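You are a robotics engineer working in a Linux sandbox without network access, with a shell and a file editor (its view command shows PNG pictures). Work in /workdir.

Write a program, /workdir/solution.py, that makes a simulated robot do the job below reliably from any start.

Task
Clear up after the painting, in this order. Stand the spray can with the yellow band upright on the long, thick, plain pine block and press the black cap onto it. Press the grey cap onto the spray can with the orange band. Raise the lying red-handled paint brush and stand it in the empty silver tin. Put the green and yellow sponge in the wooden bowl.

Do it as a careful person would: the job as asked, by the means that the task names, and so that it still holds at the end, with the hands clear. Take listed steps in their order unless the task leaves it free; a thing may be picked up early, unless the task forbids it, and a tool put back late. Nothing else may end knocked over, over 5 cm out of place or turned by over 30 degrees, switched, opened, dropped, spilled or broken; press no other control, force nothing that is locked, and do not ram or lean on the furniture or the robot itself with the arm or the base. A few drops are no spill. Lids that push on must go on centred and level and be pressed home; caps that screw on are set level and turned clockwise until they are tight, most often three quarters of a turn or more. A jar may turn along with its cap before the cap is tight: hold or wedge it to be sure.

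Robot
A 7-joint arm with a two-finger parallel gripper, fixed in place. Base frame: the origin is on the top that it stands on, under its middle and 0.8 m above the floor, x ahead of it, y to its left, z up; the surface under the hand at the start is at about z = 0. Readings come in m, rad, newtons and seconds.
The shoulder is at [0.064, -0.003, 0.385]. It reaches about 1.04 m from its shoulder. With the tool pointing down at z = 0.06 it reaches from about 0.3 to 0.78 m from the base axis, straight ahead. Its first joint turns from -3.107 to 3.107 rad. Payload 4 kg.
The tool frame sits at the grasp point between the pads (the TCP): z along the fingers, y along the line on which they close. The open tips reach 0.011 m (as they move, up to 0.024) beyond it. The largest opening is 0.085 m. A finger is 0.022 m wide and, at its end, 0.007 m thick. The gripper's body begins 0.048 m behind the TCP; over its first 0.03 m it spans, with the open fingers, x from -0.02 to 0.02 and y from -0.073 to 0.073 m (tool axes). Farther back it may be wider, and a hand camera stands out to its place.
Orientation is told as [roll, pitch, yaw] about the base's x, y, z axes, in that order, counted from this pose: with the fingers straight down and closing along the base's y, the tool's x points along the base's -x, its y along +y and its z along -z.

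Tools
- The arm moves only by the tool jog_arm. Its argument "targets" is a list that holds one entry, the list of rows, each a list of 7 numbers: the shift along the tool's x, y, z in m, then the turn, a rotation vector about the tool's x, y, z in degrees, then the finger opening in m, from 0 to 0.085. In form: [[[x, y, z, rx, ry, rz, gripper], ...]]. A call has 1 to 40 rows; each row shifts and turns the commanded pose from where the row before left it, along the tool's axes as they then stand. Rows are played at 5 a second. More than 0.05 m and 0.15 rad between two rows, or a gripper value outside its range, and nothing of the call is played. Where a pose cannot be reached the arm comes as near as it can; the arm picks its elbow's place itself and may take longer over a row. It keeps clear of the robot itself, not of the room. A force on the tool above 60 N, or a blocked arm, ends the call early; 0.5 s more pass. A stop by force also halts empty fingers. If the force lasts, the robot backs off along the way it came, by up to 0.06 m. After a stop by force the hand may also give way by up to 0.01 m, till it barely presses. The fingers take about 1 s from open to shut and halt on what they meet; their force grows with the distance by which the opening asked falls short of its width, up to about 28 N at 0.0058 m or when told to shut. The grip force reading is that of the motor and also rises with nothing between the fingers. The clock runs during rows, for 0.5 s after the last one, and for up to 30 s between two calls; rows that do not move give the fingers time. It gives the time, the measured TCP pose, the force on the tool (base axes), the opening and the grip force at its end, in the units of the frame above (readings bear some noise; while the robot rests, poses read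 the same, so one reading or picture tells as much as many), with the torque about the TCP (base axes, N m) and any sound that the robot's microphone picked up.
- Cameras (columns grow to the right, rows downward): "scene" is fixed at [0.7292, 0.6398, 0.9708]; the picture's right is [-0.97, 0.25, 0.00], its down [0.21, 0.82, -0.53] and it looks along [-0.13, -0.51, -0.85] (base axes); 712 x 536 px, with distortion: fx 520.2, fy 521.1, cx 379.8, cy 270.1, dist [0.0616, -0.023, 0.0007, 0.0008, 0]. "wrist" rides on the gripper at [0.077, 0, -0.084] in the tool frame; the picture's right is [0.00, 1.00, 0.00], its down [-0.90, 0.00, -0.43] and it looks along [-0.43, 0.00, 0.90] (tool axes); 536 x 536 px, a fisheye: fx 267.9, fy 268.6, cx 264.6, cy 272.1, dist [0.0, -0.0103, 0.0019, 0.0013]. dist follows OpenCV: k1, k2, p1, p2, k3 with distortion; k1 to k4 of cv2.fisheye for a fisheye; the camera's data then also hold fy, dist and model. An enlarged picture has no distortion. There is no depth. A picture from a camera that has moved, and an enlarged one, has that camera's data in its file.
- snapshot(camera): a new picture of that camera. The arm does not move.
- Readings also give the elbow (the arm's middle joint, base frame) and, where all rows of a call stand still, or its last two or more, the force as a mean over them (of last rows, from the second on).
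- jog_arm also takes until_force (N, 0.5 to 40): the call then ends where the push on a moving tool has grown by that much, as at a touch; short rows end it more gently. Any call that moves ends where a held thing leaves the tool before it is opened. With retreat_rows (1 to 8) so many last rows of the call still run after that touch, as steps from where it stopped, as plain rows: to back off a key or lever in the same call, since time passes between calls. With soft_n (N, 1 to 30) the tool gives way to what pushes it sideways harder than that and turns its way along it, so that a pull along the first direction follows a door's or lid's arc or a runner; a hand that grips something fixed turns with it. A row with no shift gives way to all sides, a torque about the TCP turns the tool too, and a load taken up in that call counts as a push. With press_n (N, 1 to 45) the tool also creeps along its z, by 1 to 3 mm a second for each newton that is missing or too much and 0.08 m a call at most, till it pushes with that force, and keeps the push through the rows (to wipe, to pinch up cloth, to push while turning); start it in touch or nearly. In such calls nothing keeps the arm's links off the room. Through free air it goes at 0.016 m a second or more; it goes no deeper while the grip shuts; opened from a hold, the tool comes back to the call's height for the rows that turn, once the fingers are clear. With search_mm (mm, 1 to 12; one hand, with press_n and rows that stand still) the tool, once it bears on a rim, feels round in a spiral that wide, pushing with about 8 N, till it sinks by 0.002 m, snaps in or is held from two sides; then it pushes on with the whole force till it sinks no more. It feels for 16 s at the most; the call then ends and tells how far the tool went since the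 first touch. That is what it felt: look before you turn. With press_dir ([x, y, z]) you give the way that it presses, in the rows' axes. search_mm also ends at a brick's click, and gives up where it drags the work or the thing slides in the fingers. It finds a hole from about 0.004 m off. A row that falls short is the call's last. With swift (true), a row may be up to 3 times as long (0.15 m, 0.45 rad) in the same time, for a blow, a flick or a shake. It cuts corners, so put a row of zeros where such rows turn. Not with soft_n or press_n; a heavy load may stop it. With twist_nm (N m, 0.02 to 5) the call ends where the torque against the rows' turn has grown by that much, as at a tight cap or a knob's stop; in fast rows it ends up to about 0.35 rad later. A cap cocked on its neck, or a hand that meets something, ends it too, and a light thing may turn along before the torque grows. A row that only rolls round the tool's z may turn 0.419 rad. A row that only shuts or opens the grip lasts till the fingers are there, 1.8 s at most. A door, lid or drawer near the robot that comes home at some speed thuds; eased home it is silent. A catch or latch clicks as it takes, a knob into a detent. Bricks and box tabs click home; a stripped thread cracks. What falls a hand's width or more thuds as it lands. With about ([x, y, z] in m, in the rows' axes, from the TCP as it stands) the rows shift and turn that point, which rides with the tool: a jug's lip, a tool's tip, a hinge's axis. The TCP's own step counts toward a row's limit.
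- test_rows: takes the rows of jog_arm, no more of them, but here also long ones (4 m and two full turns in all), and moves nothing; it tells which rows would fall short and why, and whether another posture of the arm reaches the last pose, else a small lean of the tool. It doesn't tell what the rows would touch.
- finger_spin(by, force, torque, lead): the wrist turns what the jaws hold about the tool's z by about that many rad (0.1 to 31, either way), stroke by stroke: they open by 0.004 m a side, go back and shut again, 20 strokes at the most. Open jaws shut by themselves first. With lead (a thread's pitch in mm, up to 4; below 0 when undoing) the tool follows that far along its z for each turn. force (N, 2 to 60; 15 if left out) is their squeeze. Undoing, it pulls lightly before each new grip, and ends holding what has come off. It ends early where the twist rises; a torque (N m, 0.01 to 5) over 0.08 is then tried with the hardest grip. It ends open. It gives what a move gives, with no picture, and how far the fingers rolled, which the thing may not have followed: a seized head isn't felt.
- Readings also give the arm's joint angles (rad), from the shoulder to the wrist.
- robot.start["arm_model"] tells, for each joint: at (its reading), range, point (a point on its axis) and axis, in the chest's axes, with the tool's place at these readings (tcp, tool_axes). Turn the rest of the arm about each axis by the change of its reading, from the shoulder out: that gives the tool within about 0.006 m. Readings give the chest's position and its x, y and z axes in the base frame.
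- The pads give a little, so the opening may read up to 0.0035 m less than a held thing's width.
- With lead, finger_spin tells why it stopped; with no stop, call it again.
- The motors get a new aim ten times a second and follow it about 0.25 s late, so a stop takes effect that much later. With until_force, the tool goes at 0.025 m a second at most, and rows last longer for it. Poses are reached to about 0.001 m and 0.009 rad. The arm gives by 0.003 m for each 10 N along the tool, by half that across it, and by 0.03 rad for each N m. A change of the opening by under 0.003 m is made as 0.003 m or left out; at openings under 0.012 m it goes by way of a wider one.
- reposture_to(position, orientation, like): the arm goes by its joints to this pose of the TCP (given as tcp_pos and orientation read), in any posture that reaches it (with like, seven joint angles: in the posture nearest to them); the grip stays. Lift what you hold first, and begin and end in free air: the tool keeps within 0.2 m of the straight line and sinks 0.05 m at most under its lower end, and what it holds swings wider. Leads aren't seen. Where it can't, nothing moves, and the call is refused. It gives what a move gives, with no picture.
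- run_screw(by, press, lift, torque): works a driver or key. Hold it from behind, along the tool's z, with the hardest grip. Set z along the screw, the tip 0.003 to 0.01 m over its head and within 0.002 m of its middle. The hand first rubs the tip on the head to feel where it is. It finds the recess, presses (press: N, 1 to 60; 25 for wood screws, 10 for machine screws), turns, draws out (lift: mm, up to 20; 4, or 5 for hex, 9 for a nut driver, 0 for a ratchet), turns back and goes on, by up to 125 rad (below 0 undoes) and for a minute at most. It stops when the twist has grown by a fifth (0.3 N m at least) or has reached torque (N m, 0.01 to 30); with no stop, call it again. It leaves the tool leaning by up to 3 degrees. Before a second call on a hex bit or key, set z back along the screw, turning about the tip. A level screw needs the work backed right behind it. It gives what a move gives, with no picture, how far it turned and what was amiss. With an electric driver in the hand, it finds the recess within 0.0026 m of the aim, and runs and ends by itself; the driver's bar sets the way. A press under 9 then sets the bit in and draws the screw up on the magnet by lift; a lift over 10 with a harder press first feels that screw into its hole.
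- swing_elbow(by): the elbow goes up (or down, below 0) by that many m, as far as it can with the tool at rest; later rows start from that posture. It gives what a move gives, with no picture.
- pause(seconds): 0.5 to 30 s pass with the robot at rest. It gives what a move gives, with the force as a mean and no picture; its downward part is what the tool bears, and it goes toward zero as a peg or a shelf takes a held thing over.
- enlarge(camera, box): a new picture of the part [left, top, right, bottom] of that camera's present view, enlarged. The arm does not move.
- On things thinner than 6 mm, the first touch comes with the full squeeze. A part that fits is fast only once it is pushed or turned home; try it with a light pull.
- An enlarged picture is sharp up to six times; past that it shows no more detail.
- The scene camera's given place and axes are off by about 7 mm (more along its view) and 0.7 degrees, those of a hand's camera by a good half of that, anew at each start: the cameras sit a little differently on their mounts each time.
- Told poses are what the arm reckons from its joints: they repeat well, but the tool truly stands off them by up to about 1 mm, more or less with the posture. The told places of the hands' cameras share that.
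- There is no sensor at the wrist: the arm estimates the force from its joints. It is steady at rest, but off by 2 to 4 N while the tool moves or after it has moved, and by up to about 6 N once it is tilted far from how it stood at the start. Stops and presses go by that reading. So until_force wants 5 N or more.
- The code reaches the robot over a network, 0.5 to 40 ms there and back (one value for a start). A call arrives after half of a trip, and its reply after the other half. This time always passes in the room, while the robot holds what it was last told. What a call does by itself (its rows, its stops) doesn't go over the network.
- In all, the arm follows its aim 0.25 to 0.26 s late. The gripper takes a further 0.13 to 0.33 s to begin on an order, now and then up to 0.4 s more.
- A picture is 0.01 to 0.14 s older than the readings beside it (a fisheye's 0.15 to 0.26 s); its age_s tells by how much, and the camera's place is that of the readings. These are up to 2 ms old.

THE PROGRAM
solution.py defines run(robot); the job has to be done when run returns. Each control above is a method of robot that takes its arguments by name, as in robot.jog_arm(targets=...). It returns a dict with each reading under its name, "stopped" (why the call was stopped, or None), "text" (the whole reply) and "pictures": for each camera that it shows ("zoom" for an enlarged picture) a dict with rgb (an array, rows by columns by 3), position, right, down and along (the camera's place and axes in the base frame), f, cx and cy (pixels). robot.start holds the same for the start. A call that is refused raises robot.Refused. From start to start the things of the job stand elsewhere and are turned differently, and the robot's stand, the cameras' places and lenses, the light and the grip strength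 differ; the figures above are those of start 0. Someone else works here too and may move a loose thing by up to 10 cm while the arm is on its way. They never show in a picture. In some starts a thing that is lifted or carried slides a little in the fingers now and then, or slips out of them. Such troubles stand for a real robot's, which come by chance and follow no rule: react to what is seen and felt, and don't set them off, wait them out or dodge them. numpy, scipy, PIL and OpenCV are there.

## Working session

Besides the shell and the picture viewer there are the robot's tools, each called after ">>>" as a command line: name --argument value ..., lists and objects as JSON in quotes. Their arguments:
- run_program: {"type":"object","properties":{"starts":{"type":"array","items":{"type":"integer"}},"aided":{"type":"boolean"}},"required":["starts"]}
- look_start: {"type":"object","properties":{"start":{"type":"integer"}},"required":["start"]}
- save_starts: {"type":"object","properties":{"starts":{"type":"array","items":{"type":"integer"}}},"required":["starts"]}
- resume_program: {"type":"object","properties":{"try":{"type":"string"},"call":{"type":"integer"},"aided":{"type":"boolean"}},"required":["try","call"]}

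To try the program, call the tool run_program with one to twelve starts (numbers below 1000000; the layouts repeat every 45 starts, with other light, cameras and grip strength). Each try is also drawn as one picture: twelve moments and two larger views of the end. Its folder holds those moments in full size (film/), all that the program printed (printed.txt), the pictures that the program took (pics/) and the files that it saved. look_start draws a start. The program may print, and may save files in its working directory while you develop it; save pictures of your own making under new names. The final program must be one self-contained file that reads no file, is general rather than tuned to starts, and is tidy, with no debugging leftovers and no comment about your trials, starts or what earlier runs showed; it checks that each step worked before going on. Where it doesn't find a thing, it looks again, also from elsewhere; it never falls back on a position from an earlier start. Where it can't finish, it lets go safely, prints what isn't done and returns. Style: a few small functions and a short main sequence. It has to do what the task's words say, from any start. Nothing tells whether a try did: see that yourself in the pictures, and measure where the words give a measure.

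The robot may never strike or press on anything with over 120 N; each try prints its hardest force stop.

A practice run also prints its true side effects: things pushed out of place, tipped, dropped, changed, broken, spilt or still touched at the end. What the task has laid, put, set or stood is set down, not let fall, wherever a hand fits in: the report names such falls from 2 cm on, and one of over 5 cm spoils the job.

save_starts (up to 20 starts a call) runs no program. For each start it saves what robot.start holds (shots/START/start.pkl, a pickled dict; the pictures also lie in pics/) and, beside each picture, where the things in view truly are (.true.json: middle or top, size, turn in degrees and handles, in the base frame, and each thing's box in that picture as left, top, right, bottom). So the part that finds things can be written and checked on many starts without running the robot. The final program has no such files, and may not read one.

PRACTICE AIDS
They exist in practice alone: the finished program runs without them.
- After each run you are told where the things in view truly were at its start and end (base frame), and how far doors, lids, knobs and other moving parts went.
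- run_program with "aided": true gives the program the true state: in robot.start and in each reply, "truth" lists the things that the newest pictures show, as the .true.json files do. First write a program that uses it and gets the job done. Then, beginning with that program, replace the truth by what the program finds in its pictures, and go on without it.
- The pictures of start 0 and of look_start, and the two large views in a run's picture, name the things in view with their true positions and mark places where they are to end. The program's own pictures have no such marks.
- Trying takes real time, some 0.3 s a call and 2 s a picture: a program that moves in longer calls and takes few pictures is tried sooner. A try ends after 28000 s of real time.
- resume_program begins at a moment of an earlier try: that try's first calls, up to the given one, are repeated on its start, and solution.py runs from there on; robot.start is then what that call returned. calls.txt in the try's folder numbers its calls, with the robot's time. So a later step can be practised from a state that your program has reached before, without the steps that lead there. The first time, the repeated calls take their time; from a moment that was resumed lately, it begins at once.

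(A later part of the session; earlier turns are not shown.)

```bash
cd /workdir; cat parts/00_head.py parts/10_geom.py parts/20_arm.py parts/25_shape.py 2>/dev/null || ls parts
```

```text
"""Clear up after the painting: cap both spray cans, stand the brush in the tin, put the sponge in the bowl.

The hand camera surveys the bench first. That calibrates both cameras, maps the obstacles in stereo and
finds the things by their shapes and colours. Each move is checked against the map before it is played,
each thing is looked at again as the hand closes in, and each step is checked before the next begins.
Poses are 4 x 4 matrices in the base frame; lengths are in m, angles in rad.
"""
import copy
import functools
import itertools
from dataclasses import dataclass

import cv2
import numpy as np
from scipy import ndimage
from scipy.optimize import least_squares, linear_sum_assignment
from scipy.sparse.csgraph import dijkstra
from scipy.spatial import cKDTree, distance_matrix
from scipy.spatial.transform import Rotation

UP = np.array([0.0, 0.0, 1.0])
OPEN = 0.085


class Trouble(Exception):
    """A step went wrong. It may be tried again, but this counts for `weight` tries."""

    def __init__(self, text, weight=1):
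        super().__init__(text)
        self.weight = weight


# ---------------------------------------------------------------- poses

def frame(position=(0, 0, 0), turn=(0, 0, 0)):
    """The pose with this position and rotation vector."""
    pose = np.eye(4)
    pose[:3, :3] = cv2.Rodrigues(np.array(turn, float))[0]
    pose[:3, 3] = position
    return pose


def carry(pose, points):
    return np.asarray(points) @ pose[:3, :3].T + pose[:3, 3]


def shifted(pose, shift):
    return frame(shift) @ pose


def turn_of(matrix):
    return Rotation.from_matrix(matrix[:3, :3]).as_rotvec()


def gap(a, b):
    """Distance and angle between two poses."""
    return np.linalg.norm(a[:3, 3] - b[:3, 3]), np.linalg.norm(turn_of(a[:3, :3].T @ b[:3, :3]))


def between(a, b, share):
    pose = a @ frame(turn=share * turn_of(a[:3, :3].T @ b[:3, :3]))
    pose[:3, 3] = a[:3, 3] + share * (b[:3, 3] - a[:3, 3])
    return pose


def aim(position, heading, tilt):
    """Tool pose that leans from straight down towards a heading, with the hand camera on that side."""
    return frame(position, heading * UP) @ frame(turn=(0, -tilt, 0)) @ frame(turn=(np.pi, 0, 0))


def frames(shifts, turns):
    """Many poses at once."""
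    poses = np.tile(np.eye(4), (len(shifts), 1, 1))
    poses[:, :3, :3], poses[:, :3, 3] = Rotation.from_rotvec(turns).as_matrix(), shifts
    return poses


def grid_of(radius, step):
    """Level points, evenly spaced, that fill a disc round the origin."""
    x, y = np.meshgrid(*[step * np.arange(-int(radius / step), int(radius / step) + 1)] * 2)
    return np.dstack([x, y, 0 * x])[np.hypot(x, y) <= radius]


def thinned(points, step, least=1):
    """One point for each cube of this size that holds at least so many."""
    points = points.reshape(-1, 3)
    cubes = np.round(points / step).astype(np.int64) @ [1 << 40, 1 << 20, 1]
    _, first, counts = np.unique(cubes, return_index=True, return_counts=True)
    return points[first[counts >= least]]


def unit(vectors):
    return vectors / (np.linalg.norm(vectors, axis=-1, keepdims=True) + 1e-12)


def wrap(angle):
    return (angle + np.pi) % (2 * np.pi) - np.pi


# ---------------------------------------------------------------- the arm's geometry

HAND = np.array([*[[0.007, y, -0.06, 0.014] for y in (-0.014, 0, 0.014)],
                 [0, 0.018, -0.082, 0.034], [0, -0.018, -0.082, 0.034], [0, 0, -0.105, 0.041], [0, 0, -0.135, 0.043],
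                 [0, 0, -0.165, 0.043], [0, 0, -0.2, 0.045], [0, 0, -0.235, 0.047], [0, 0, -0.27, 0.052],
                 [0.082, 0, -0.097, 0.026], [0.052, 0, -0.11, 0.02], [-0.04, 0, -0.13, 0.022],
                 [0.055, 0.028, -0.165, 0.026], [0.055, 0, -0.165, 0.028], [0.055, -0.028, -0.165, 0.026]])
SWEEP = np.array([0.7, 0.7, 0.3, 0.5, 0.25, 0.3, 0.12])  # m that the hand goes for a rad of each joint


def tip_reach(opening):
    """How far the finger tips reach beyond the TCP."""
    return 0.024 - 0.013 * (opening / OPEN) ** 2.5


def hand_balls(opening):
    """Balls (x, y, z, radius) in the tool frame that cover the hand."""
    y, tip = opening / 2, tip_reach(opening)
    finger = np.array([[0.006, y + 0.004, tip - 0.006, 0.006], [-0.006, y + 0.004, tip - 0.006, 0.006],
                       [0, y + 0.004, tip - 0.022, 0.012], [0, y + 0.009, tip - 0.042, 0.015],
                       [0, 0.6 * y + 0.029, tip - 0.058, 0.019], [0, 0.3 * y + 0.04, -0.07, 0.02]])
    return np.vstack([finger, finger * [1, -1, 1, 1], HAND])


class Arm:
    """Forward and inverse kinematics from the robot's own arm model."""

    def __init__(self, start):
        model, chest = start["arm_model"], np.array(start["chest position"])
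        self.at, self.limits = np.array(model["at"]), np.array(model["range"])
        self.points, self.axes = np.array(model["point"]) + chest, unit(np.array(model["axis"]))
        self.tool = frame(np.array(model["tcp"]) + chest, turn_of(np.array(model["tool_axes"]).T))
        tool, points, _ = self.forward(np.zeros(7))
        self.shoulder = np.array([*points[0, :2], points[1, 2]])
        self.lengths = np.diff([points[1, 2], points[3, 2], points[5, 2], tool[2, 3]])
        self.upright = tool[:3, :3]

    def forward(self, joints):
        """Tool pose, and a point and the direction of each joint's axis."""
        moved, points, axes = np.eye(4), [], []
        for point, axis, angle in zip(self.points, self.axes, joints - self.at):
            points.append(carry(moved, point))
            axes.append(moved[:3, :3] @ axis)
            step = frame(turn=axis * angle)
            step[:3, 3] = point - step[:3, :3] @ point
            moved = moved @ step
        return moved @ self.tool, np.array(points), np.array(axes)

    def heading(self, position):
        return np.arctan2(position[1] - self.shoulder[1], position[0] - self.shoulder[0])

    def radius(self, position):
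        return np.linalg.norm(position[:2] - self.shoulder[:2])

    def polar(self, heading, radius, height):
        return np.array([*(self.shoulder[:2] + radius * np.array([np.cos(heading), np.sin(heading)])), height])

    def within(self, joints, margin=0.04):
        return bool(np.all((joints > self.limits[:, 0] + margin) & (joints < self.limits[:, 1] - margin)))

    def postures(self, pose):
        """Joint angles that reach a pose with the elbow up, the least twisted wrist first."""
        upper, fore, hand = self.lengths
        wrist = pose[:3, 3] - hand * pose[:3, 2] - self.shoulder
        cosine = (wrist @ wrist - upper ** 2 - fore ** 2) / (2 * upper * fore)
        if abs(cosine) > 0.98:
            return []
        elbow, base = np.arccos(cosine), np.arctan2(wrist[1], wrist[0])
        lean = np.arctan2(np.hypot(*wrist[:2]), wrist[2]) - np.arctan2(fore * np.sin(elbow), upper + fore * cosine)
        forearm = frame(turn=base * UP) @ frame(turn=(0, lean + elbow, 0))
        rest = forearm[:3, :3].T @ pose[:3, :3] @ self.upright.T
        twist = np.arctan2(rest[1, 2], rest[0, 2])
        roll = np.arctan2(rest[1, 0] - rest[0, 1], rest[0, 0] + rest[1, 1]) - twist
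        bend = np.arccos(np.clip(rest[2, 2], -1, 1))
        both = [np.array([base, lean, 0, elbow, wrap(flip - twist), bend * np.cos(flip), wrap(flip - roll)])
                for flip in (0, np.pi)]
        return sorted((q for q in both if self.within(q, 0.08)), key=lambda q: abs(q[4]) + 0.5 * abs(q[6]))

    def follow(self, joints, goal):
        """The postures that the arm passes on a straight jog to a pose; None if it would fall short."""
        begin = self.forward(joints)[0]
        distance, angle = gap(begin, goal)
        path = []
        for share in np.linspace(0, 1, int(max(distance / 0.012, angle / 0.06)) + 2)[1:]:
            wanted = between(begin, goal, share)
            for _ in range(8):
                tool, points, axes = self.forward(joints)
                error = np.r_[wanted[:3, 3] - tool[:3, 3], turn_of(wanted[:3, :3] @ tool[:3, :3].T)]
                if np.abs(error).max() < 5e-4:
                    break
                jacobian = np.r_[np.cross(axes, tool[:3, 3] - points).T, axes.T]
                joints = joints + jacobian.T @ np.linalg.solve(jacobian @ jacobian.T + 1e-4 * np.eye(6), error)
            if np.abs(error).max() > 2e-3 or not self.within(joints, 0.01):
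                return None
            path.append(joints)
        return path

    def balls(self, joints, tool_balls):
        """Balls in the base frame that cover the links, followed by the given ones of the tool."""
        tool, points, _ = self.forward(joints)
        links = np.vstack([np.linspace(points[1], points[3], 9)[3:], np.linspace(points[3], points[5], 8)[1:]])
        radii = [0.052] * 4 + [0.06, 0.066, 0.06] + [0.05] * 4 + [0.054, 0.06]
        return np.vstack([np.c_[links, radii], np.c_[carry(tool, tool_balls[:, :3]), tool_balls[:, 3]]])


# ---------------------------------------------------------------- what the things look like

class Shape:
    """A solid made of stacked outlines, kept as samples of its painted faces and of the edges between them."""

    def __init__(self, rings, paint, symmetry, hollow=False):
        self.symmetry = symmetry
        walls = np.hstack([rings, rings[:, :1]])[:-2 if hollow else None]
        self.skin = thinned(ndimage.zoom(walls, (8, 5, 1), order=1), 0.006)
        self.height, self.radius = rings[..., 2].max(), np.hypot(rings[..., 0], rings[..., 1]).max()
        ahead = np.roll(rings, -1, axis=1)
        centres = (rings[:-1] + rings[1:] + ahead[:-1] + ahead[1:]) / 4
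        normals = np.cross(ahead[1:] - rings[:-1], rings[1:] - ahead[:-1]) / 2
        self.faces, self.areas = centres.reshape(-1, 3), np.linalg.norm(normals, axis=-1).ravel()
        self.normals = unit(normals).reshape(-1, 3)
        self.paints = np.array([paint(*face) for face in self.faces])
        index = np.arange(len(self.faces)).reshape(centres.shape[:2])
        tails = np.vstack([rings[1:-1].reshape(-1, 3), ahead[:-1].reshape(-1, 3)])
        heads = np.vstack([ahead[1:-1].reshape(-1, 3), ahead[1:].reshape(-1, 3)])
        self.edges, self.tangents = (tails + heads) / 2, heads - tails
        self.lengths = np.linalg.norm(self.tangents, axis=1)
        a, b = self.sides = np.array([np.r_[index[:-1].ravel(), index.ravel()],
                                      np.r_[index[1:].ravel(), np.roll(index, -1, axis=1).ravel()]])
        self.marked = (self.paints[a] != self.paints[b]) | (np.sum(self.normals[a] * self.normals[b], 1) < 0.3)


def lathe(profile, hollow=False):
    """A round shape from rows of radius, height and the paint from there up."""
    around = np.arange(24) * np.pi / 12
    rings = np.array([np.c_[r * np.cos(around), r * np.sin(around), np.full(24, z)] for r, z, _ in profile])
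    middles = np.array([row[:2] for row in profile[:-1]]) / 2 + np.array([row[:2] for row in profile[1:]]) / 2
    return Shape(rings, lambda x, y, z: profile[np.argmin(np.hypot(*(middles - [np.hypot(x, y), z]).T))][2], 0, hollow)


def slab(outline, layers, paint, symmetry):
    """A flat shape from half its outline, as (x, half width), and layers, as (height, share of the width)."""
    x, y = np.vstack([np.array(outline) * [1, -1], outline[-2:0:-1]]).T
    return Shape(np.array([np.c_[x, y * share, np.full(len(x), z)] for z, share in layers]), paint, symmetry)


def can_shape(band):
    return lathe([(0, 0, ""), *[(0.0327, z, "") for z in (0, 0.033, 0.066, 0.1)], (0.0327, 0.133, band),
                  (0.0327, 0.1445, ""), (0.0285, 0.152, ""), (0.0215, 0.158, ""), (0.0158, 0.1635, ""),
                  (0.0158, 0.1665, "steel"), (0.013, 0.1665, ""), (0.008, 0.1635, ""), (0.008, 0.1775, "white"),
                  (0, 0.1775, "")])


def cap_shape(paint):
    return lathe([(0, 0, "dark"), (0.018, 0, "dark"), (0.031, 0, paint), *[(0.033, z, paint) for z in (0, 0.016, 0.032)],
                  (0.0325, 0.049, paint), (0.029, 0.052, paint), (0.018, 0.052, paint), (0, 0.052, "")])


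def sponge_shape(waist, ends):
    side = [(0.046, 0), (0.046, 0.013), (0.046, ends - 0.004), (0.042, ends), (0.028, (waist + 2 * ends) / 3), (0.012, waist)]
    return slab([(-x, y) for x, y in side] + side[::-1],
                [(0, 0), (0, 0.5), (0, 1), (0.026, 1), (0.032, 1), (0.032, 0.5), (0.032, 0)],
                lambda x, y, z: "green" if z > 0.026 else "foam", 2)


def brush_shape(end):
    """The brush, from the tip of its handle as far as x = `end`."""
    side = [(-0.112, 0), (-0.108, 0.009), (-0.099, 0.013), (-0.083, 0.015), (-0.067, 0.014), (-0.05, 0.0118),
            (-0.035, 0.01), (-0.022, 0.012), (-0.01, 0.017), (0.003, 0.0215), (0.016, 0.0245), (0.035, 0.025),
            (0.054, 0.025), (0.072, 0.0255), (0.09, 0.026), (0.108, 0.0265), (0.109, 0.013)]
    return slab([point for point in side if point[0] <= end] + [(end, 0)],
                [(0.002, 0), (0.002, 0.6), (0.006, 1), (0.011, 1), (0.015, 0.6), (0.015, 0)],
                lambda x, y, z: "red" if x < 0.016 else "" if x < 0.054 else "black", 1)


SHAPES = {
    "yellow can": can_shape("yellow"),
    "orange can": can_shape("orange"),
    "black cap": cap_shape("black"),
    "grey cap": cap_shape("grey"),
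    "tin": lathe([(0, 0, ""), (0.0375, 0, ""), (0.0375, 0.037, ""), (0.0375, 0.074, ""), (0.0375, 0.11, "dark"),
                  (0.022, 0.11, "dark"), (0, 0.11, "")], hollow=True),
    "bowl": lathe([(0, 0, "wood"), (0.035, 0, "wood"), (0.055, 0.016, "wood"), (0.066, 0.038, "wood"),
                   (0.069, 0.06, "wood"), (0.04, 0.06, "wood"), (0, 0.06, "")], hollow=True),
    "block": slab([(-0.1, 0), (-0.1, 0.017), *[(x, 0.035) for x in np.linspace(-0.1, 0.1, 9)], (0.1, 0.017), (0.1, 0)],
                  [(0, 0), (0, 1), (0.038, 1), (0.038, 0.5), (0.038, 0)],
                  lambda x, y, z: "pine" if z > 0.03 else "", 2),
    "sponge": sponge_shape(0.031, 0.031),
    "brush": brush_shape(0.109),
}
PINCHED_SPONGE, HANDLE = sponge_shape(0.0235, 0.029), brush_shape(-0.01)
```

```bash
cd /workdir; cat parts/30_view.py parts/35_find.py
```

```text
# ---------------------------------------------------------------- pictures

OPPONENTS = np.float32([[1 / 3, 1, 0], [1 / 3, -1, 1], [1 / 3, 0, -1]])


@dataclass
class Camera:
    """What has been learnt of a camera: its true pose in the frame of its told one, and how it shows the bench."""
    fix: np.ndarray
    bench: np.ndarray


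class View:
    """A picture with its camera; the balls `hidden_by` cover the parts of it that don't count."""

    def __init__(self, picture, camera, hidden_by):
        self.rgb, self.camera, self.fields = picture["rgb"], camera, {}
        self.told = frame(picture["position"], turn_of(np.c_[picture["right"], picture["down"], picture["along"]]))
        self.focal = np.array([picture["f"], picture.get("fy", picture["f"])])
        self.centre = np.array([picture["cx"], picture["cy"]])
        self.fisheye = picture.get("model") == "fisheye"
        self.dist = np.array(picture.get("dist", np.zeros(5)), float)
        self.mask = self.unhidden(hidden_by)
        self.tones = np.log(self.rgb.astype(np.float32) + 12) @ OPPONENTS

    @property
    def pose(self):
        return self.told @ self.camera.fix

    @property
    def eye(self):
        return self.pose[:3, 3]

    def pixels(self, points):
        """Where points of the base frame fall in the picture."""
        pose = self.pose
        x, y, z = np.moveaxis((points - pose[:3, 3]) @ pose[:3, :3], -1, 0)
        k = self.dist
        if self.fisheye:
            off = np.hypot(x, y) + 1e-9
            angle = np.arctan2(off, z)
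            s = angle * angle
            scale = angle * (1 + s * (k[0] + s * (k[1] + s * (k[2] + s * k[3])))) / off
            x, y = x * scale, y * scale
        else:
            x, y = x / np.maximum(z, 1e-3), y / np.maximum(z, 1e-3)
            s = np.minimum(x * x + y * y, 1.5)
            scale = 1 + s * (k[0] + s * (k[1] + s * k[4]))
            x, y = (x * scale + 2 * k[2] * x * y + k[3] * (s + 2 * x * x),
                    y * scale + 2 * k[3] * x * y + k[2] * (s + 2 * y * y))
        return np.stack([x, y], -1) * self.focal + self.centre

    def unhidden(self, balls):
        """Mask of the pixels that show the room: inside the lens's circle and not behind these balls."""
        mask = np.zeros(self.rgb.shape[:2], np.uint8)
        mask[2:-2, 2:-2] = 1
        if self.fisheye:
            rows, columns = np.indices(mask.shape)
            mask[np.hypot(columns - self.centre[0], rows - self.centre[1]) > 1.05 * self.focal[0]] = 0
        around = np.linspace(0, 2 * np.pi, 24)[:, None]
        for ball in balls:
            way, distance = unit(ball[:3] - self.eye), np.linalg.norm(ball[:3] - self.eye)
            if distance > 1.2 * ball[3] and way @ self.pose[:3, 2] > 0.3:
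                side = unit(np.cross(way, self.pose[:3, 1]))
                ring = np.cos(around) * side + np.sin(around) * np.cross(way, side)
                rim = self.pixels(self.eye + way + np.tan(np.arcsin(ball[3] / distance)) * ring)
                cv2.fillPoly(mask, [np.clip(rim, -5000, 5000).astype(np.int32)], 0)
        return mask

    def past(self, points):
        """This view, less what a solid with these surface points hides."""
        view = copy.copy(self)
        view.mask, view.fields = self.mask.copy(), {}
        cv2.fillConvexPoly(view.mask, cv2.convexHull(np.clip(self.pixels(points), -5000, 5000).astype(np.int32)), 0)
        view.mask = cv2.erode(view.mask, np.ones((5, 5)))
        return view

    def sample(self, image, points, smooth=True):
        """An image of this view, read where the points fall; 0 outside it."""
        pixels = self.pixels(points).astype(np.float32)
        return read(image, pixels, smooth)

    def contours(self, blur):
        """Strength and doubled direction of the picture's edges at a blur (in pixels), and the mask."""
        blur = 0.8 * 2 ** int(np.clip(np.round(np.log2(blur / 0.8)), 0, 4))
        if blur not in self.fields:
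            soft = cv2.GaussianBlur(self.rgb @ OPPONENTS, (0, 0), blur)
            dy, dx = np.gradient(soft * np.float32(2.5 * np.hypot(blur, 1) / np.exp(self.camera.bench[0])), axis=(0, 1))
            xx, yy, xy = (dx * dx).sum(2), (dy * dy).sum(2), (dx * dy).sum(2)
            nearby = cv2.dilate(xx + yy, np.ones((2 * int(blur + 1.5) + 1,) * 2)) + np.float32(0.1 ** 2)
            self.fields[blur] = np.dstack([(yy - xx) / nearby, -2 * xy / nearby, np.ones_like(xx)]) * self.mask[..., None]
        return self.fields[blur]


def read(image, pixels, smooth=True):
    """An image's values at an array of (column, row) places."""
    flat = np.asarray(pixels, np.float32).reshape(-1, 2)
    padded = np.vstack([flat, np.zeros((512 - len(flat) % 512, 2), np.float32)]).reshape(-1, 512, 2)
    values = cv2.remap(image, padded, None, cv2.INTER_LINEAR if smooth else cv2.INTER_NEAREST)
    return values.reshape(-1, *image.shape[2:])[:len(flat)].reshape(*pixels.shape[:-1], *image.shape[2:])


def grain(rgb, width):
    """The fine texture of a picture, freed of its brightness."""
    light = np.log(cv2.cvtColor(rgb, cv2.COLOR_RGB2GRAY).astype(np.float32) + 10)
    return light - cv2.GaussianBlur(light, (0, 0), width)


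def nearness(view, other, rays):
    """Inverse distance along rays of a view, by stereo with another; NaN where the two don't match."""
    step, span = 1 / 270, 112
    base, length = unit(other.eye - view.eye), np.linalg.norm(other.eye - view.eye)
    side = unit(np.cross(view.pose[:3, 2], base))
    ahead = np.cross(base, side)
    along, around = np.arange(-1.1 - span * step, 1.1, step), np.arange(-1.1, 1.1, step)[:, None, None]
    grid = np.sin(along)[:, None] * base + np.cos(along)[:, None] * (np.cos(around) * ahead + np.sin(around) * side)
    pair = [np.clip(128 + 350 * v.sample(grain(v.rgb, 4) * v.mask, v.eye + grid), 0, 255).astype(np.uint8)
            for v in (view, other)]
    matcher = cv2.StereoSGBM_create(0, span, 5, P1=200, P2=1600, disp12MaxDiff=1, uniquenessRatio=10,
                                    speckleWindowSize=60, speckleRange=1, mode=cv2.STEREO_SGBM_MODE_HH)
    angle = np.arcsin(rays @ base)
    where = np.stack([angle - along[0], np.arctan2(rays @ side, rays @ ahead) + 1.1], -1) / step
    parallax = read(matcher.compute(*pair).astype(np.float32), where, False) * step / 16
    inverse = np.sin(parallax) / (length * np.cos(angle - parallax))
    good = (parallax > 6 * step) & (other.sample(other.mask, view.eye + rays / (inverse[..., None] + 1e-6), False) > 0)
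    return np.where(good, inverse, np.nan)


def surface(view, first, second):
    """The surface points of a view on which two stereo pairs agree, in its camera's axes."""
    x, y = np.meshgrid(*[np.arange(-1.04, 1.04, 1 / 200)] * 2)
    angle = np.hypot(x, y)
    rays = np.stack([x * np.sinc(angle / np.pi), y * np.sinc(angle / np.pi), np.cos(angle)], -1) @ view.pose[:3, :3].T
    a, b = nearness(view, first, rays), nearness(view, second, rays)
    good = (np.abs(a - b) < 0.05 + 0.015 * a) & (view.sample(view.mask, view.eye + rays, False) > 0)
    labels, _ = ndimage.label(good)
    good &= np.bincount(labels.ravel())[labels] >= 12
    return rays[good] @ view.pose[:3, :3] * 2 / (a + b)[good, None]


def bench_matches(views, middle):
    """For each two views, the rays (in camera axes) on which both see the same spots of the bench's grain."""
    step = 0.0015
    x, y = np.meshgrid(*[np.arange(-0.65, 0.65, step)] * 2)
    grid = np.dstack([x, y, 0 * x]) + middle
    flats, masks = [], []
    for view in views:
        pixels = view.pixels(grid).astype(np.float32)
        steep = view.eye[2] > 0.55 * np.linalg.norm(grid - view.eye, axis=-1)
        masks.append(cv2.erode(cv2.remap(view.mask, pixels, None, cv2.INTER_NEAREST) * steep, np.ones((15, 15))))
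        flat = cv2.GaussianBlur(grain(cv2.remap(view.rgb, pixels, None, cv2.INTER_CUBIC), 5), (0, 0), 1)
        flat /= np.sqrt(cv2.GaussianBlur(flat ** 2, (0, 0), 6) + 1e-5)
        flats.append(np.clip(128 + 50 * flat, 0, 255).astype(np.uint8))
    for i, j in itertools.combinations(range(len(views)), 2):
        here = np.argwhere((masks[i] & masks[j])[::20, ::20])[:, ::-1].astype(np.float32) * 20
        if len(here) >= 20:
            there, _, unlike = cv2.calcOpticalFlowPyrLK(flats[i], flats[j], here, None, winSize=(25, 25), maxLevel=2)
            back = cv2.calcOpticalFlowPyrLK(flats[j], flats[i], there, None, winSize=(25, 25), maxLevel=2)[0]
            good = (np.hypot(*(back - here).T) < 0.5) & (np.hypot(*(there - here).T) < 20) & (unlike.ravel() < 26)
            yield [(view, unit(np.c_[spots[good] * step, np.zeros(good.sum())] + grid[0, 0] - view.eye)
                    @ view.pose[:3, :3]) for view, spots in ((views[i], here), (views[j], there))]


def calibrate(views, middle):
    """Correct the views' cameras so that all views agree on the bench top, and note its colour in each."""
    matches = list(bench_matches(views, middle))
    cameras = list({id(view.camera): view.camera for view in views}.values())

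    def landing(view, rays):
        pose = view.pose
        rays = rays @ pose[:3, :3].T
        return pose[:2, 3] - rays[:, :2] * pose[2, 3] / rays[:, 2:]

    def misses(errors):
        for camera, error in zip(cameras, errors.reshape(-1, 6)):
            camera.fix = frame(error[:3], error[3:])
        return np.concatenate([(landing(*a) - landing(*b)).ravel() for a, b in matches] + [0.1 * errors])

    errors = np.zeros(6 * len(cameras))
    for tolerance in (0.003, 0.0007):
        errors = least_squares(misses, errors, loss="cauchy", f_scale=tolerance).x
    misses(errors)
    spots = middle + grid_of(0.3, 0.02)
    for camera in cameras:
        camera.bench = np.median(np.vstack([view.sample(view.tones, spots)[view.sample(view.mask, spots, False) > 0]
                                            for view in views if view.camera is camera]), axis=0)
# ---------------------------------------------------------------- finding things

# Brightness, redness and yellowness against the bench's (as logarithms), and how far each may be off.
PAINTS = {"white": ([0.6, -0.27, -0.43], [0.35, 0.08, 0.1]), "grey": ([0.1, -0.26, -0.44], [0.3, 0.08, 0.12]),
          "black": ([-0.85, -0.16, -0.36], [0.45, 0.13, 0.2]), "dark": ([-0.9, -0.19, -0.34], [0.38, 0.09, 0.15]),
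          "yellow": ([-0.35, 0, 0.85], [0.35, 0.1, 0.35]), "orange": ([-0.15, 0.3, 0.33], [0.35, 0.14, 0.25]),
          "green": ([-0.45, -0.64, -0.16], [0.25, 0.2, 0.12]), "foam": ([-0.25, -0.03, 0.29], [0.3, 0.1, 0.18]),
          "red": ([-0.32, 0.58, -0.36], [0.35, 0.27, 0.18]), "pine": ([0.38, -0.12, -0.16], [0.2, 0.05, 0.07]),
          "wood": ([-0.22, 0.09, 0], [0.35, 0.12, 0.18]), "steel": ([0.45, -0.2, -0.35], [0.6, 0.12, 0.16])}
SURE, LIKELY, FOUND = 0.5, 0.42, 0.33  # likenesses that leave no doubt, little doubt, and that will just do
RANDOM = np.random.default_rng(0)


def paint_match(view, points, paints):
    """How well the view's colours at the points match the paints, and which of the points it shows."""
    pixels = view.pixels(points)
    off = (read(view.tones, pixels) - view.camera.bench - paints[..., 0, :]) / paints[..., 1, :]
    return 1 / (1 + np.sum(off * off, -1) / 4) ** 2, read(view.mask, pixels, False)


def likeness(shape, poses, views, tolerance):
    """For each pose, how well the shape's edges and paints match the views: about 1 at best, 0 at worst."""
    sums = np.zeros((2, 2, len(poses)))
    painted = np.flatnonzero((shape.paints != "") & (shape.areas > 0))
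    paints = np.array([PAINTS[name] for name in shape.paints[painted]])

    def add(kind, owners, weights, match, shown):
        weights = weights * shown / (np.bincount(owners, weights, len(poses))[owners] + 1e-12)
        sums[kind] += [np.bincount(owners, weights * match, len(poses)), np.bincount(owners, weights, len(poses))]

    def placed(points, owners, which):
        return (points @ poses[:, :3, :3].transpose(0, 2, 1) + poses[:, None, :3, 3])[owners, which]

    for view in views:
        eyes = np.einsum("bi,bij->bj", view.eye - poses[:, :3, 3], poses[:, :3, :3])
        facing = eyes @ shape.normals.T - np.sum(shape.normals * shape.faces, 1)
        a, b = (facing > 0)[:, shape.sides[0]], (facing > 0)[:, shape.sides[1]]
        owners, which = np.nonzero(((a != b) | (shape.marked & a)) & (shape.lengths > 0))
        pixels = view.pixels(placed(shape.edges, owners, which))
        dx, dy = (view.pixels(placed(shape.edges + shape.tangents / 20, owners, which)) - pixels).T
        field = read(view.contours(tolerance * view.focal[0] / np.median(np.linalg.norm(eyes, axis=1))), pixels)
        length = np.hypot(dx, dy) + 1e-9
        add(0, owners, length, (field[:, 0] * (dx * dx - dy * dy) + field[:, 1] * 2 * dx * dy) / length ** 2, field[:, 2])
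        owners, which = np.nonzero(facing[:, painted] > 0)
        add(1, owners, (facing * shape.areas)[owners, painted[which]],
            *paint_match(view, placed(shape.faces[painted], owners, which), paints[which]))
    edges, colours = sums[:, 0] / (sums[:, 1] + 0.15)
    return np.sqrt(np.maximum(edges + 0.05, 0) * (colours + 0.1))


def refine(shape, pose, views, spread, pivot=None, doubt=0):
    """The best pose near a given one, and its score. `spread` tells the play along and about the pivot's axes;
    the score is the likeness, less up to `doubt` for a pose that is far from the given one."""
    spread, count, first = np.array(spread, float), 40 * np.count_nonzero(spread), pose

    def scores_of(poses, tolerance):
        change = np.linalg.norm((poses - first)[:, :3] * [0.07, 0.07, 0.07, 1], axis=(1, 2))
        return likeness(shape, poses, views, tolerance) - doubt * np.minimum(change / 0.025, 1)

    while True:
        axes = frame(carry(pose, shape.height / 2 * UP)) if pivot is None else pivot
        steps = RANDOM.normal(size=(count, 6)) * spread
        steps[0] = 0
        tolerance = max(spread[:3].max(), spread[3:].max() * shape.radius * 0.7)
        trials = axes @ frames(steps[:, :3], steps[:, 3:]) @ np.linalg.inv(axes) @ pose
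        scores = scores_of(trials, min(0.7 * tolerance, 0.006))
        step = np.average(steps[np.argsort(-scores)[:8]], axis=0, weights=np.arange(8, 0, -1))
        pose = axes @ frame(step[:3], step[3:]) @ np.linalg.inv(axes) @ pose
        spread *= 0.7
        if tolerance < 0.0005:
            return pose, scores_of(pose[None], 0.0015)[0]


def likeliest(guesses):
    """The best of some (pose, score)."""
    return max(guesses, key=lambda guess: guess[1])


def is_round(shape, pose):
    """Whether the shape, so posed, looks the same from all sides."""
    return not shape.symmetry and abs(pose[2, 2]) > 0.9


def slide(shape, pose, views):
    """The best pose near a given one, on the same level."""
    return refine(shape, pose, views, [0.005, 0.005, 0, 0, 0, 0 if is_round(shape, pose) else 0.07])


def search(shape, rest, views, spots, count=4):
    """The likeliest few poses of a shape that rests so on one of the spots, with their likeness, best first."""
    if len(spots) == 0:
        return []
    yaws = [0.0]
    if not is_round(shape, rest):
        painted = np.flatnonzero((shape.paints != "") & (shape.areas > 0) & (shape.normals @ rest[2, :3] > 0.9))
        tops = carry(rest, shape.faces[painted])
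        top = np.argmin(np.linalg.norm(tops[:, :2], axis=1))
        paint = np.array(PAINTS[shape.paints[painted[top]]])
        match, shown = np.stack([paint_match(view, spots + tops[top, 2] * UP, paint) for view in views], 1)
        spots = spots[np.argsort(-(match * shown).sum(0) / (shown.sum(0) + 0.5))[:300]]
        rest = shifted(rest, -tops[top] * [1, 1, 0])
        yaws = np.arange(0, 2 * np.pi / max(shape.symmetry, 1), np.pi / 16)
    poses = frames(np.repeat(spots, len(yaws), 0), np.outer(np.tile(yaws, len(spots)), UP)) @ rest
    scores = np.concatenate([likeness(shape, part, views, 0.006) for part in np.array_split(poses, len(poses) // 400 + 1)])
    found = []
    for _ in range(count):
        best = poses[np.argmax(scores)]
        scores[np.linalg.norm(poses[:, :3, 3] - best[:3, 3], axis=1) < 0.025] = -1
        found.append(slide(shape, best, views))
    return sorted(found, key=lambda item: -item[1])


def find_all(views, spots):
    """The poses of the things that can be found, shared out so that no two take the same place."""
    found = [(name, *item) for name, shape in SHAPES.items() for item in search(shape, np.eye(4), views, spots)]
    scores, poses = np.zeros((len(SHAPES), len(found))), {}
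    for name, pose, score in found:
        cell = list(SHAPES).index(name), next(k for k, other in enumerate(found) if gap(pose, other[1])[0] < 0.03)
        if score > scores[cell]:
            scores[cell], poses[cell] = score, pose
    cells = zip(*linear_sum_assignment(scores, maximize=True))
    return {name: poses[cell] for name, cell in zip(SHAPES, cells) if scores[cell] > FOUND}
```

```bash
cd /workdir; cat parts/40_hand.py parts/50_room.py
```

```text
# ---------------------------------------------------------------- driving the robot

FINGERS_DOWN = np.diag([-1.0, 1.0, -1.0])


class Hand:
    """The robot's controls in terms of poses. It keeps the last readings, the poses by which it came down (`trail`),
    and what it holds (`load`), with that thing's pose in the tool frame (`held`) and the grip on it."""

    def __init__(self, robot):
        self.robot, self.reading, self.arm = robot, robot.start, Arm(robot.start)
        self.cameras = {name: Camera(np.eye(4), np.zeros(3)) for name in ("wrist", "scene")}
        self.asked, self.trail = OPEN, []
        self.load = self.held = self.grip = None

    @property
    def joints(self):
        return np.array(self.reading["joint angles"])

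    @property
    def pose(self):
        turn = Rotation.from_euler("xyz", self.reading["orientation"]).as_matrix() @ FINGERS_DOWN
        return frame(self.reading["tcp_pos"], turn_of(turn))

    @property
    def opening(self):
        return self.reading["opening"]

    def holds(self):
        return self.reading["grasp_force"] > 2 and self.opening > 0.008

    def look(self, cameras=("wrist", "scene")):
        self.reading = self.robot.pause(seconds=0.5)
        balls = self.arm.balls(self.joints, hand_balls(self.opening))
        return [View(self.robot.snapshot(camera=name)["pictures"][name], self.cameras[name], balls) for name in cameras]

    def fingers(self, opening):
        self.asked = opening
        self.reading = self.robot.jog_arm(targets=[[[0.0] * 6 + [opening]] * 2])

    def jog(self, goal, pace=0.03, **options):
        """Go straight to a pose at `pace` m a row; returns why the call was stopped, if it was."""
        begin = self.pose
        distance, angle = gap(begin, goal)
        count = min(int(max(distance / pace, angle / 0.09)) + 1, 40)
        poses = [between(begin, goal, share) for share in np.linspace(0, 1, count + 1)]
        steps = [np.linalg.inv(a) @ b for a, b in zip(poses, poses[1:])]
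        rows = [[*step[:3, 3].tolist(), *np.degrees(turn_of(step)).tolist(), self.asked] for step in steps]
        self.reading = self.robot.jog_arm(targets=[rows], **options)
        return self.reading["stopped"]

    def check(self):
        """Raise a Trouble if the last move was stopped or the load is gone."""
        if self.reading["stopped"]:
            raise Trouble(self.reading["stopped"])
        if self.load and not self.holds():
            raise Trouble("it slipped out of the fingers")

    def swing(self, joints):
        """Go to a posture along a straight line in joint space, piece by piece; short pieces keep a load slow."""
        change = np.abs(joints - self.joints)
        pieces = int(max(change.max() / 0.7, change @ SWEEP / 0.3 if self.load else 0)) + 1
        for posture in np.linspace(self.joints, joints, pieces + 1)[1:]:
            before, pose = self.pose, self.arm.forward(posture)[0]
            angles = Rotation.from_matrix(pose[:3, :3] @ FINGERS_DOWN).as_euler("xyz")
            try:
                self.reading = self.robot.reposture_to(position=pose[:3, 3].tolist(), orientation=angles.tolist(),
                                                       like=posture.tolist())
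            except self.robot.Refused:
                self.jog(pose)
            if self.reading["stopped"] and (not self.load or self.holds()):
                self.trail = [before]
                raise Trouble(self.reading["stopped"], weight=4)
            self.check()

    def back_out(self):
        """Go back up the way that the hand came down."""
        while self.trail:
            self.jog(self.trail[-1], pace=0.008)
            self.check()
            self.trail.pop()
# ---------------------------------------------------------------- obstacles

LOW = 0.035  # the height over the bench at which things are carried, where nothing is in the way
LIFT, WANDER = [0, -0.12, 0, 0, 0, 0, 0], [0.12, 0.15, 0.05, 0.22, 0.2, 0.25, 0.2]  # a random step of the joints


def stand_points(arm):
    """The robot's own plate, column and pole."""
    def pillar(x, y, radius, top):
        turn, z = np.meshgrid(np.arange(0, 2 * np.pi, 0.3), np.arange(0.1, top, 0.015))
        return np.dstack([x + radius * np.cos(turn), y + radius * np.sin(turn), z]).reshape(-1, 3)

    plate = np.mgrid[-0.1:0.13:0.01, -0.15:0.23:0.01, 0.07:0.11:0.03].reshape(3, -1).T
    return np.vstack([plate, pillar(*arm.shoulder[:2], 0.05, 0.42), pillar(-0.06, 0.175, 0.045, 1.2)])


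def solids(points):
    """Obstacle points from stereo points. What is low stands on the bench, what juts out over that is some
    centimetres thick and gets a wider berth, and what hangs high goes on up and back."""
    low = points[np.abs(points[:, 2]) < 0.07]
    cells, labels, counts = np.unique(np.round(low[:, :2] / 0.008) @ [1, 1j], return_inverse=True, return_counts=True)
    tops = np.c_[cells.real * 0.008, cells.imag * 0.008, ndimage.median(low[:, 2], labels, np.arange(len(cells)))]
    found = np.vstack([tops[(counts >= 3) & (tops[:, 2] > 0.015)], thinned(points[points[:, 2] > 0.06], 0.008)])
    found = found[cKDTree(found).query(found, k=5)[0][:, -1] < 0.016]
    standing, hanging = found[found[:, 2] < 0.19], thinned(found[found[:, 2] > 0.46], 0.03)
    below = [standing * [1, 1, share] for share in (0.4, 0.6, 0.8)]
    jutting = np.vstack([found[found[:, 2] > 0.2 + depth] - depth * UP for depth in (0, 0.022, 0.048)])
    around = [thinned(jutting, 0.01) + shift for shift in grid_of(0.015, 0.01)]
    beyond = [hanging + far * way for far in np.arange(0.03, 0.3, 0.03) for way in (UP, unit(hanging * [1, 1, 0]))]
    return np.vstack([found, thinned(np.vstack(below + around), 0.012), thinned(np.vstack(beyond), 0.03)])


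@dataclass
class Way:
    """A way down to a pose of the tool: its stops, as shifts from that pose, and the postures at the first two
    and at the end."""
    cost: float
    pose: np.ndarray
    stops: list
    top: np.ndarray
    second: np.ndarray
    end: np.ndarray


def strain(joints):
    """How awkward a posture is: a twisted wrist, or joints near their limits."""
    near_limits = [0.6 - joints[3], joints[3] - 2.25, abs(joints[5]) - 1.7, abs(joints[4]) - 2.5, abs(joints[6]) - 2.5]
    return 0.12 * abs(joints[4]) + 0.06 * abs(joints[6]) + 2 * np.maximum(near_limits, 0).sum()


def move_tester(ends, gauge, margin):
    """A function that tells whether a move between two postures keeps a margin; less will do near these ends."""
    at_ends = gauge(ends) - 0.004

    def is_free(a, b):
        path = np.linspace(a, b, int(np.abs(b - a) @ SWEEP / 0.025) + 2)
        needed = np.minimum((at_ends + 0.08 * np.abs(path[:, None] - ends) @ SWEEP).min(1), margin)
        return all(np.all(gauge(path[::every]) > needed[::every]) for every in (7, 1))

    return is_free


def cheapest_path(nodes, costs, is_free):
    """The nodes that follow the first on the cheapest chain of free moves to the second; None if there is none."""
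    for _ in range(40):
        onward, path = dijkstra(costs, indices=1, return_predecessors=True)[1], [0]
        while onward[path[-1]] >= 0:
            path.append(onward[path[-1]])
        closed = [(a, b) for a, b in zip(path, path[1:]) if not is_free(nodes[a], nodes[b])]
        if not closed:
            return list(nodes[path[1:]]) or None
        for a, b in closed:
            costs[a, b] = costs[b, a] = np.inf
    return None


class Room:
    """Where the things of the job and the obstacles are, and ways for the arm between them."""

    def __init__(self, arm, scene):
        self.arm, self.things, self.unsure, self.snapped, self.blocked = arm, {}, set(SHAPES), set(), []
        self.middle = scene["position"] - scene["along"] * scene["position"][2] / scene["along"][2]
        self.clutter, self.bench = cKDTree(stand_points(arm)), None

    def skin(self, name):
        return carry(self.things[name], SHAPES[name].skin)

    def map(self, points):
        """Take stereo points for the obstacles, less those that belong to the known things."""
        for name in self.things:
            skin = self.skin(name)
            apart = cKDTree(skin[:, :2]).query(points[:, :2], distance_upper_bound=0.03)[0]
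            points = points[(apart > 0.018) | (points[:, 2] > skin[:, 2].max() + 0.03)]
        self.clutter = cKDTree(np.vstack([stand_points(self.arm), solids(points)]))
        self.bench = cKDTree(thinned(points[np.abs(points[:, 2]) < 0.008], 0.01, 2))

    def is_mapped(self, places):
        """Whether places lie over or close by the part of the bench that the survey has shown."""
        return self.bench.query(places * [1, 1, 0])[0] < 0.1

    def gauge(self, opening, name=None, held=None, host=None):
        """A function that tells how clear postures are. The named thing is no obstacle; `held` is its pose in the
        hand, if it is there, and where `landing` is set it may touch its `host`."""
        hand = hand_balls(opening)
        load = np.zeros((0, 3)) if held is None else carry(held, thinned(SHAPES[name].skin, 0.014))
        balls = np.vstack([hand, np.c_[load, np.full(len(load), 0.002)]])
        trees = [(cKDTree(self.skin(other)), other == host) for other in self.things if other != name]

        def clearances(postures, landing=False):
            body = np.array([self.arm.balls(joints, balls) for joints in postures])
            places, links, robot = body[..., :3], body.shape[1] - len(balls), body.shape[1] - len(load)
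            apart = self.clutter.query(places, distance_upper_bound=0.16)[0]
            for tree, is_host in trees:
                part = np.s_[:, :robot if is_host and landing else None]
                apart[part] = np.minimum(apart[part], tree.query(places[part], distance_upper_bound=0.16)[0])
            upper_arm = np.linalg.norm(places[:, links:, None] - places[:, None, :5], axis=-1).min(2) - 0.055
            apart[:, links:] = np.minimum(apart[:, links:], upper_arm)
            bench = places[..., 2] + 0.02 * (body[..., 3] < 0.013)
            return np.minimum((np.minimum(apart, bench) - body[..., 3]).min(1), 0.09)

        return clearances

    def way_to(self, poses, rises, gauge, limit=np.inf, near=None):
        """The best way to one of these (price, tool pose) that ends with one of these straight drops, or None;
        postures like `near` are preferred."""
        poses = [(price + sum(np.dot(gap(pose, other), (10, 1)) < 0.4 for other in self.blocked), pose)
                 for price, pose in poses]
        ends = [(price + strain(joints) + (0 if near is None else 0.2 * np.abs(joints - near)[4:].sum()), joints, pose)
                for price, pose in poses for joints in self.arm.postures(pose)]
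        best = None
        for price, joints, pose in sorted(ends, key=lambda end: end[0]):
            at_end = gauge([joints], True)[0] if price < limit else 0
            for rise, lean in itertools.product(rises, (0, 1, 4)):
                detour = 0.05 * lean + 3 * (rises[0] - rise)
                if at_end < 0.002 or price + detour + np.exp(-at_end / 0.012) > limit - 0.1:
                    continue
                away = unit(UP - lean * unit(pose[:3, 2] * [1, 1, 0] - 1e-3 * UP)) * (0.08 + 0.015 * lean)
                way = self.way_along(pose, joints, rise, away, gauge)
                if way and way.cost + price + detour < limit:
                    best, limit = way, way.cost + price + detour
                    best.cost = limit
        return best

    def way_along(self, pose, joints, rise, away, gauge):
        """The way to a pose from `away` off the spot that is `rise` above it; None if it isn't clear."""
        descent = self.arm.follow(joints, shifted(pose, rise * UP))
        low = descent and gauge([joints] + descent, True).min()
        approach = low and low > 0.002 and self.arm.follow(descent[-1], shifted(pose, rise * UP + away))
        clear = gauge(approach) if approach else np.zeros(1)
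        if clear.min() < 0.002 or clear[-1] < 0.012:
            return None
        stops = [rise * UP + share * away for share in (1, 0.5)]
        stops += [height * UP for height in np.linspace(rise, 0, int(rise / 0.065) + 2)]
        cost = np.exp(-min(low, clear.min()) / 0.012) + np.exp(-clear / 0.02).mean()
        return Way(cost, pose, stops, approach[-1], approach[(len(approach) - 1) // 2], joints)

    def route(self, begin, end, gauge):
        """Postures by way of which the arm gets clear from one posture to another; None if it finds none."""
        for margin, tries in ((0.04, 150), (0.025, 300), (0.012, 900)):
            corners = self.connect(begin, end, move_tester([begin, end], gauge, margin), tries)
            if corners:
                return corners[1:]
        return None

    def connect(self, begin, end, is_free, tries):
        """Grow chains of free moves from both postures until two meet, and drop the corners that aren't needed."""
        if is_free(begin, end):
            return [begin, end]
        trees = [[begin]], [[end]]
        for side in np.arange(tries) % 2:
            chain = trees[side][int(len(trees[side]) * RANDOM.uniform() ** 2)]
            other = trees[1 - side][RANDOM.integers(len(trees[1 - side]))]
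            via = chain[-1] + RANDOM.uniform(0, 0.4) * (other[-1] - chain[-1]) + RANDOM.normal(LIFT, WANDER)
            if self.arm.within(via) and is_free(chain[-1], via):
                trees[side].append(chain + [via])
                if is_free(via, other[-1]):
                    corners = (chain + [via] + other[::-1])[::-1 if side else 1]
                    for k in range(len(corners) - 2, 0, -1):
                        if is_free(corners[k - 1], corners[k + 1]):
                            del corners[k]
                    return corners
        return None

    def corridor(self, line, load):
        """Postures at several heights and to both sides of a line of poses, for a hand with these points in it."""
        side = unit(np.cross(UP, line[-1][:3, 3] - line[0][:3, 3]))
        for pose in line:
            grounded = shifted(pose, -carry(pose, load)[:, 2].min() * UP)
            for across, height in itertools.product(np.arange(-0.2, 0.21, 0.05), np.arange(LOW, 0.33, 0.04)):
                yield from self.arm.postures(shifted(grounded, across * side + height * UP))

    def low_route(self, begin, end, gauge, load):
        """Like `route`, but in short steps that keep a load low and over bare bench, where a fall does least harm."""
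        first, last = self.arm.forward(begin)[0], self.arm.forward(end)[0]
        count = int(max(gap(first, last)[0] / 0.05, np.abs(end - begin).max() / 0.3)) + 2
        for line in ([between(first, last, share) for share in np.linspace(0, 1, count)],
                     [self.arm.forward(joints)[0] for joints in np.linspace(begin, end, count)]):
            nodes = np.array([begin, end, *self.corridor(line, load)])
            path = cheapest_path(nodes, self.carrying_costs(nodes, gauge, load), move_tester(nodes[:2], gauge, 0.015))
            if path:
                return path
        return self.route(begin, end, gauge)

    def carrying_costs(self, nodes, gauge, load):
        """What it costs to carry a load from each posture to each other one; the first two need not be clear."""
        clear, tools = gauge(nodes), np.array([self.arm.forward(joints)[0] for joints in nodes])
        loads = np.array([carry(tool, load) for tool in tools])
        not_bare = (self.bench.query(loads[:, ::40] * [1, 1, 0])[0] > 0.015).mean(1)
        toll = 1 + 20 * loads[..., 2].min(1).clip(0) * (1 + not_bare) + 4 * np.exp(-clear / 0.025)
        toll[2:][clear[2:] < 0.018] = np.inf
        steps = distance_matrix(tools[:, :3, 3], tools[:, :3, 3]) + 0.04 * distance_matrix(nodes, nodes, p=1)
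        return np.where(steps < 0.17, (steps + 0.01) * (toll + toll[:, None]), np.inf)
```

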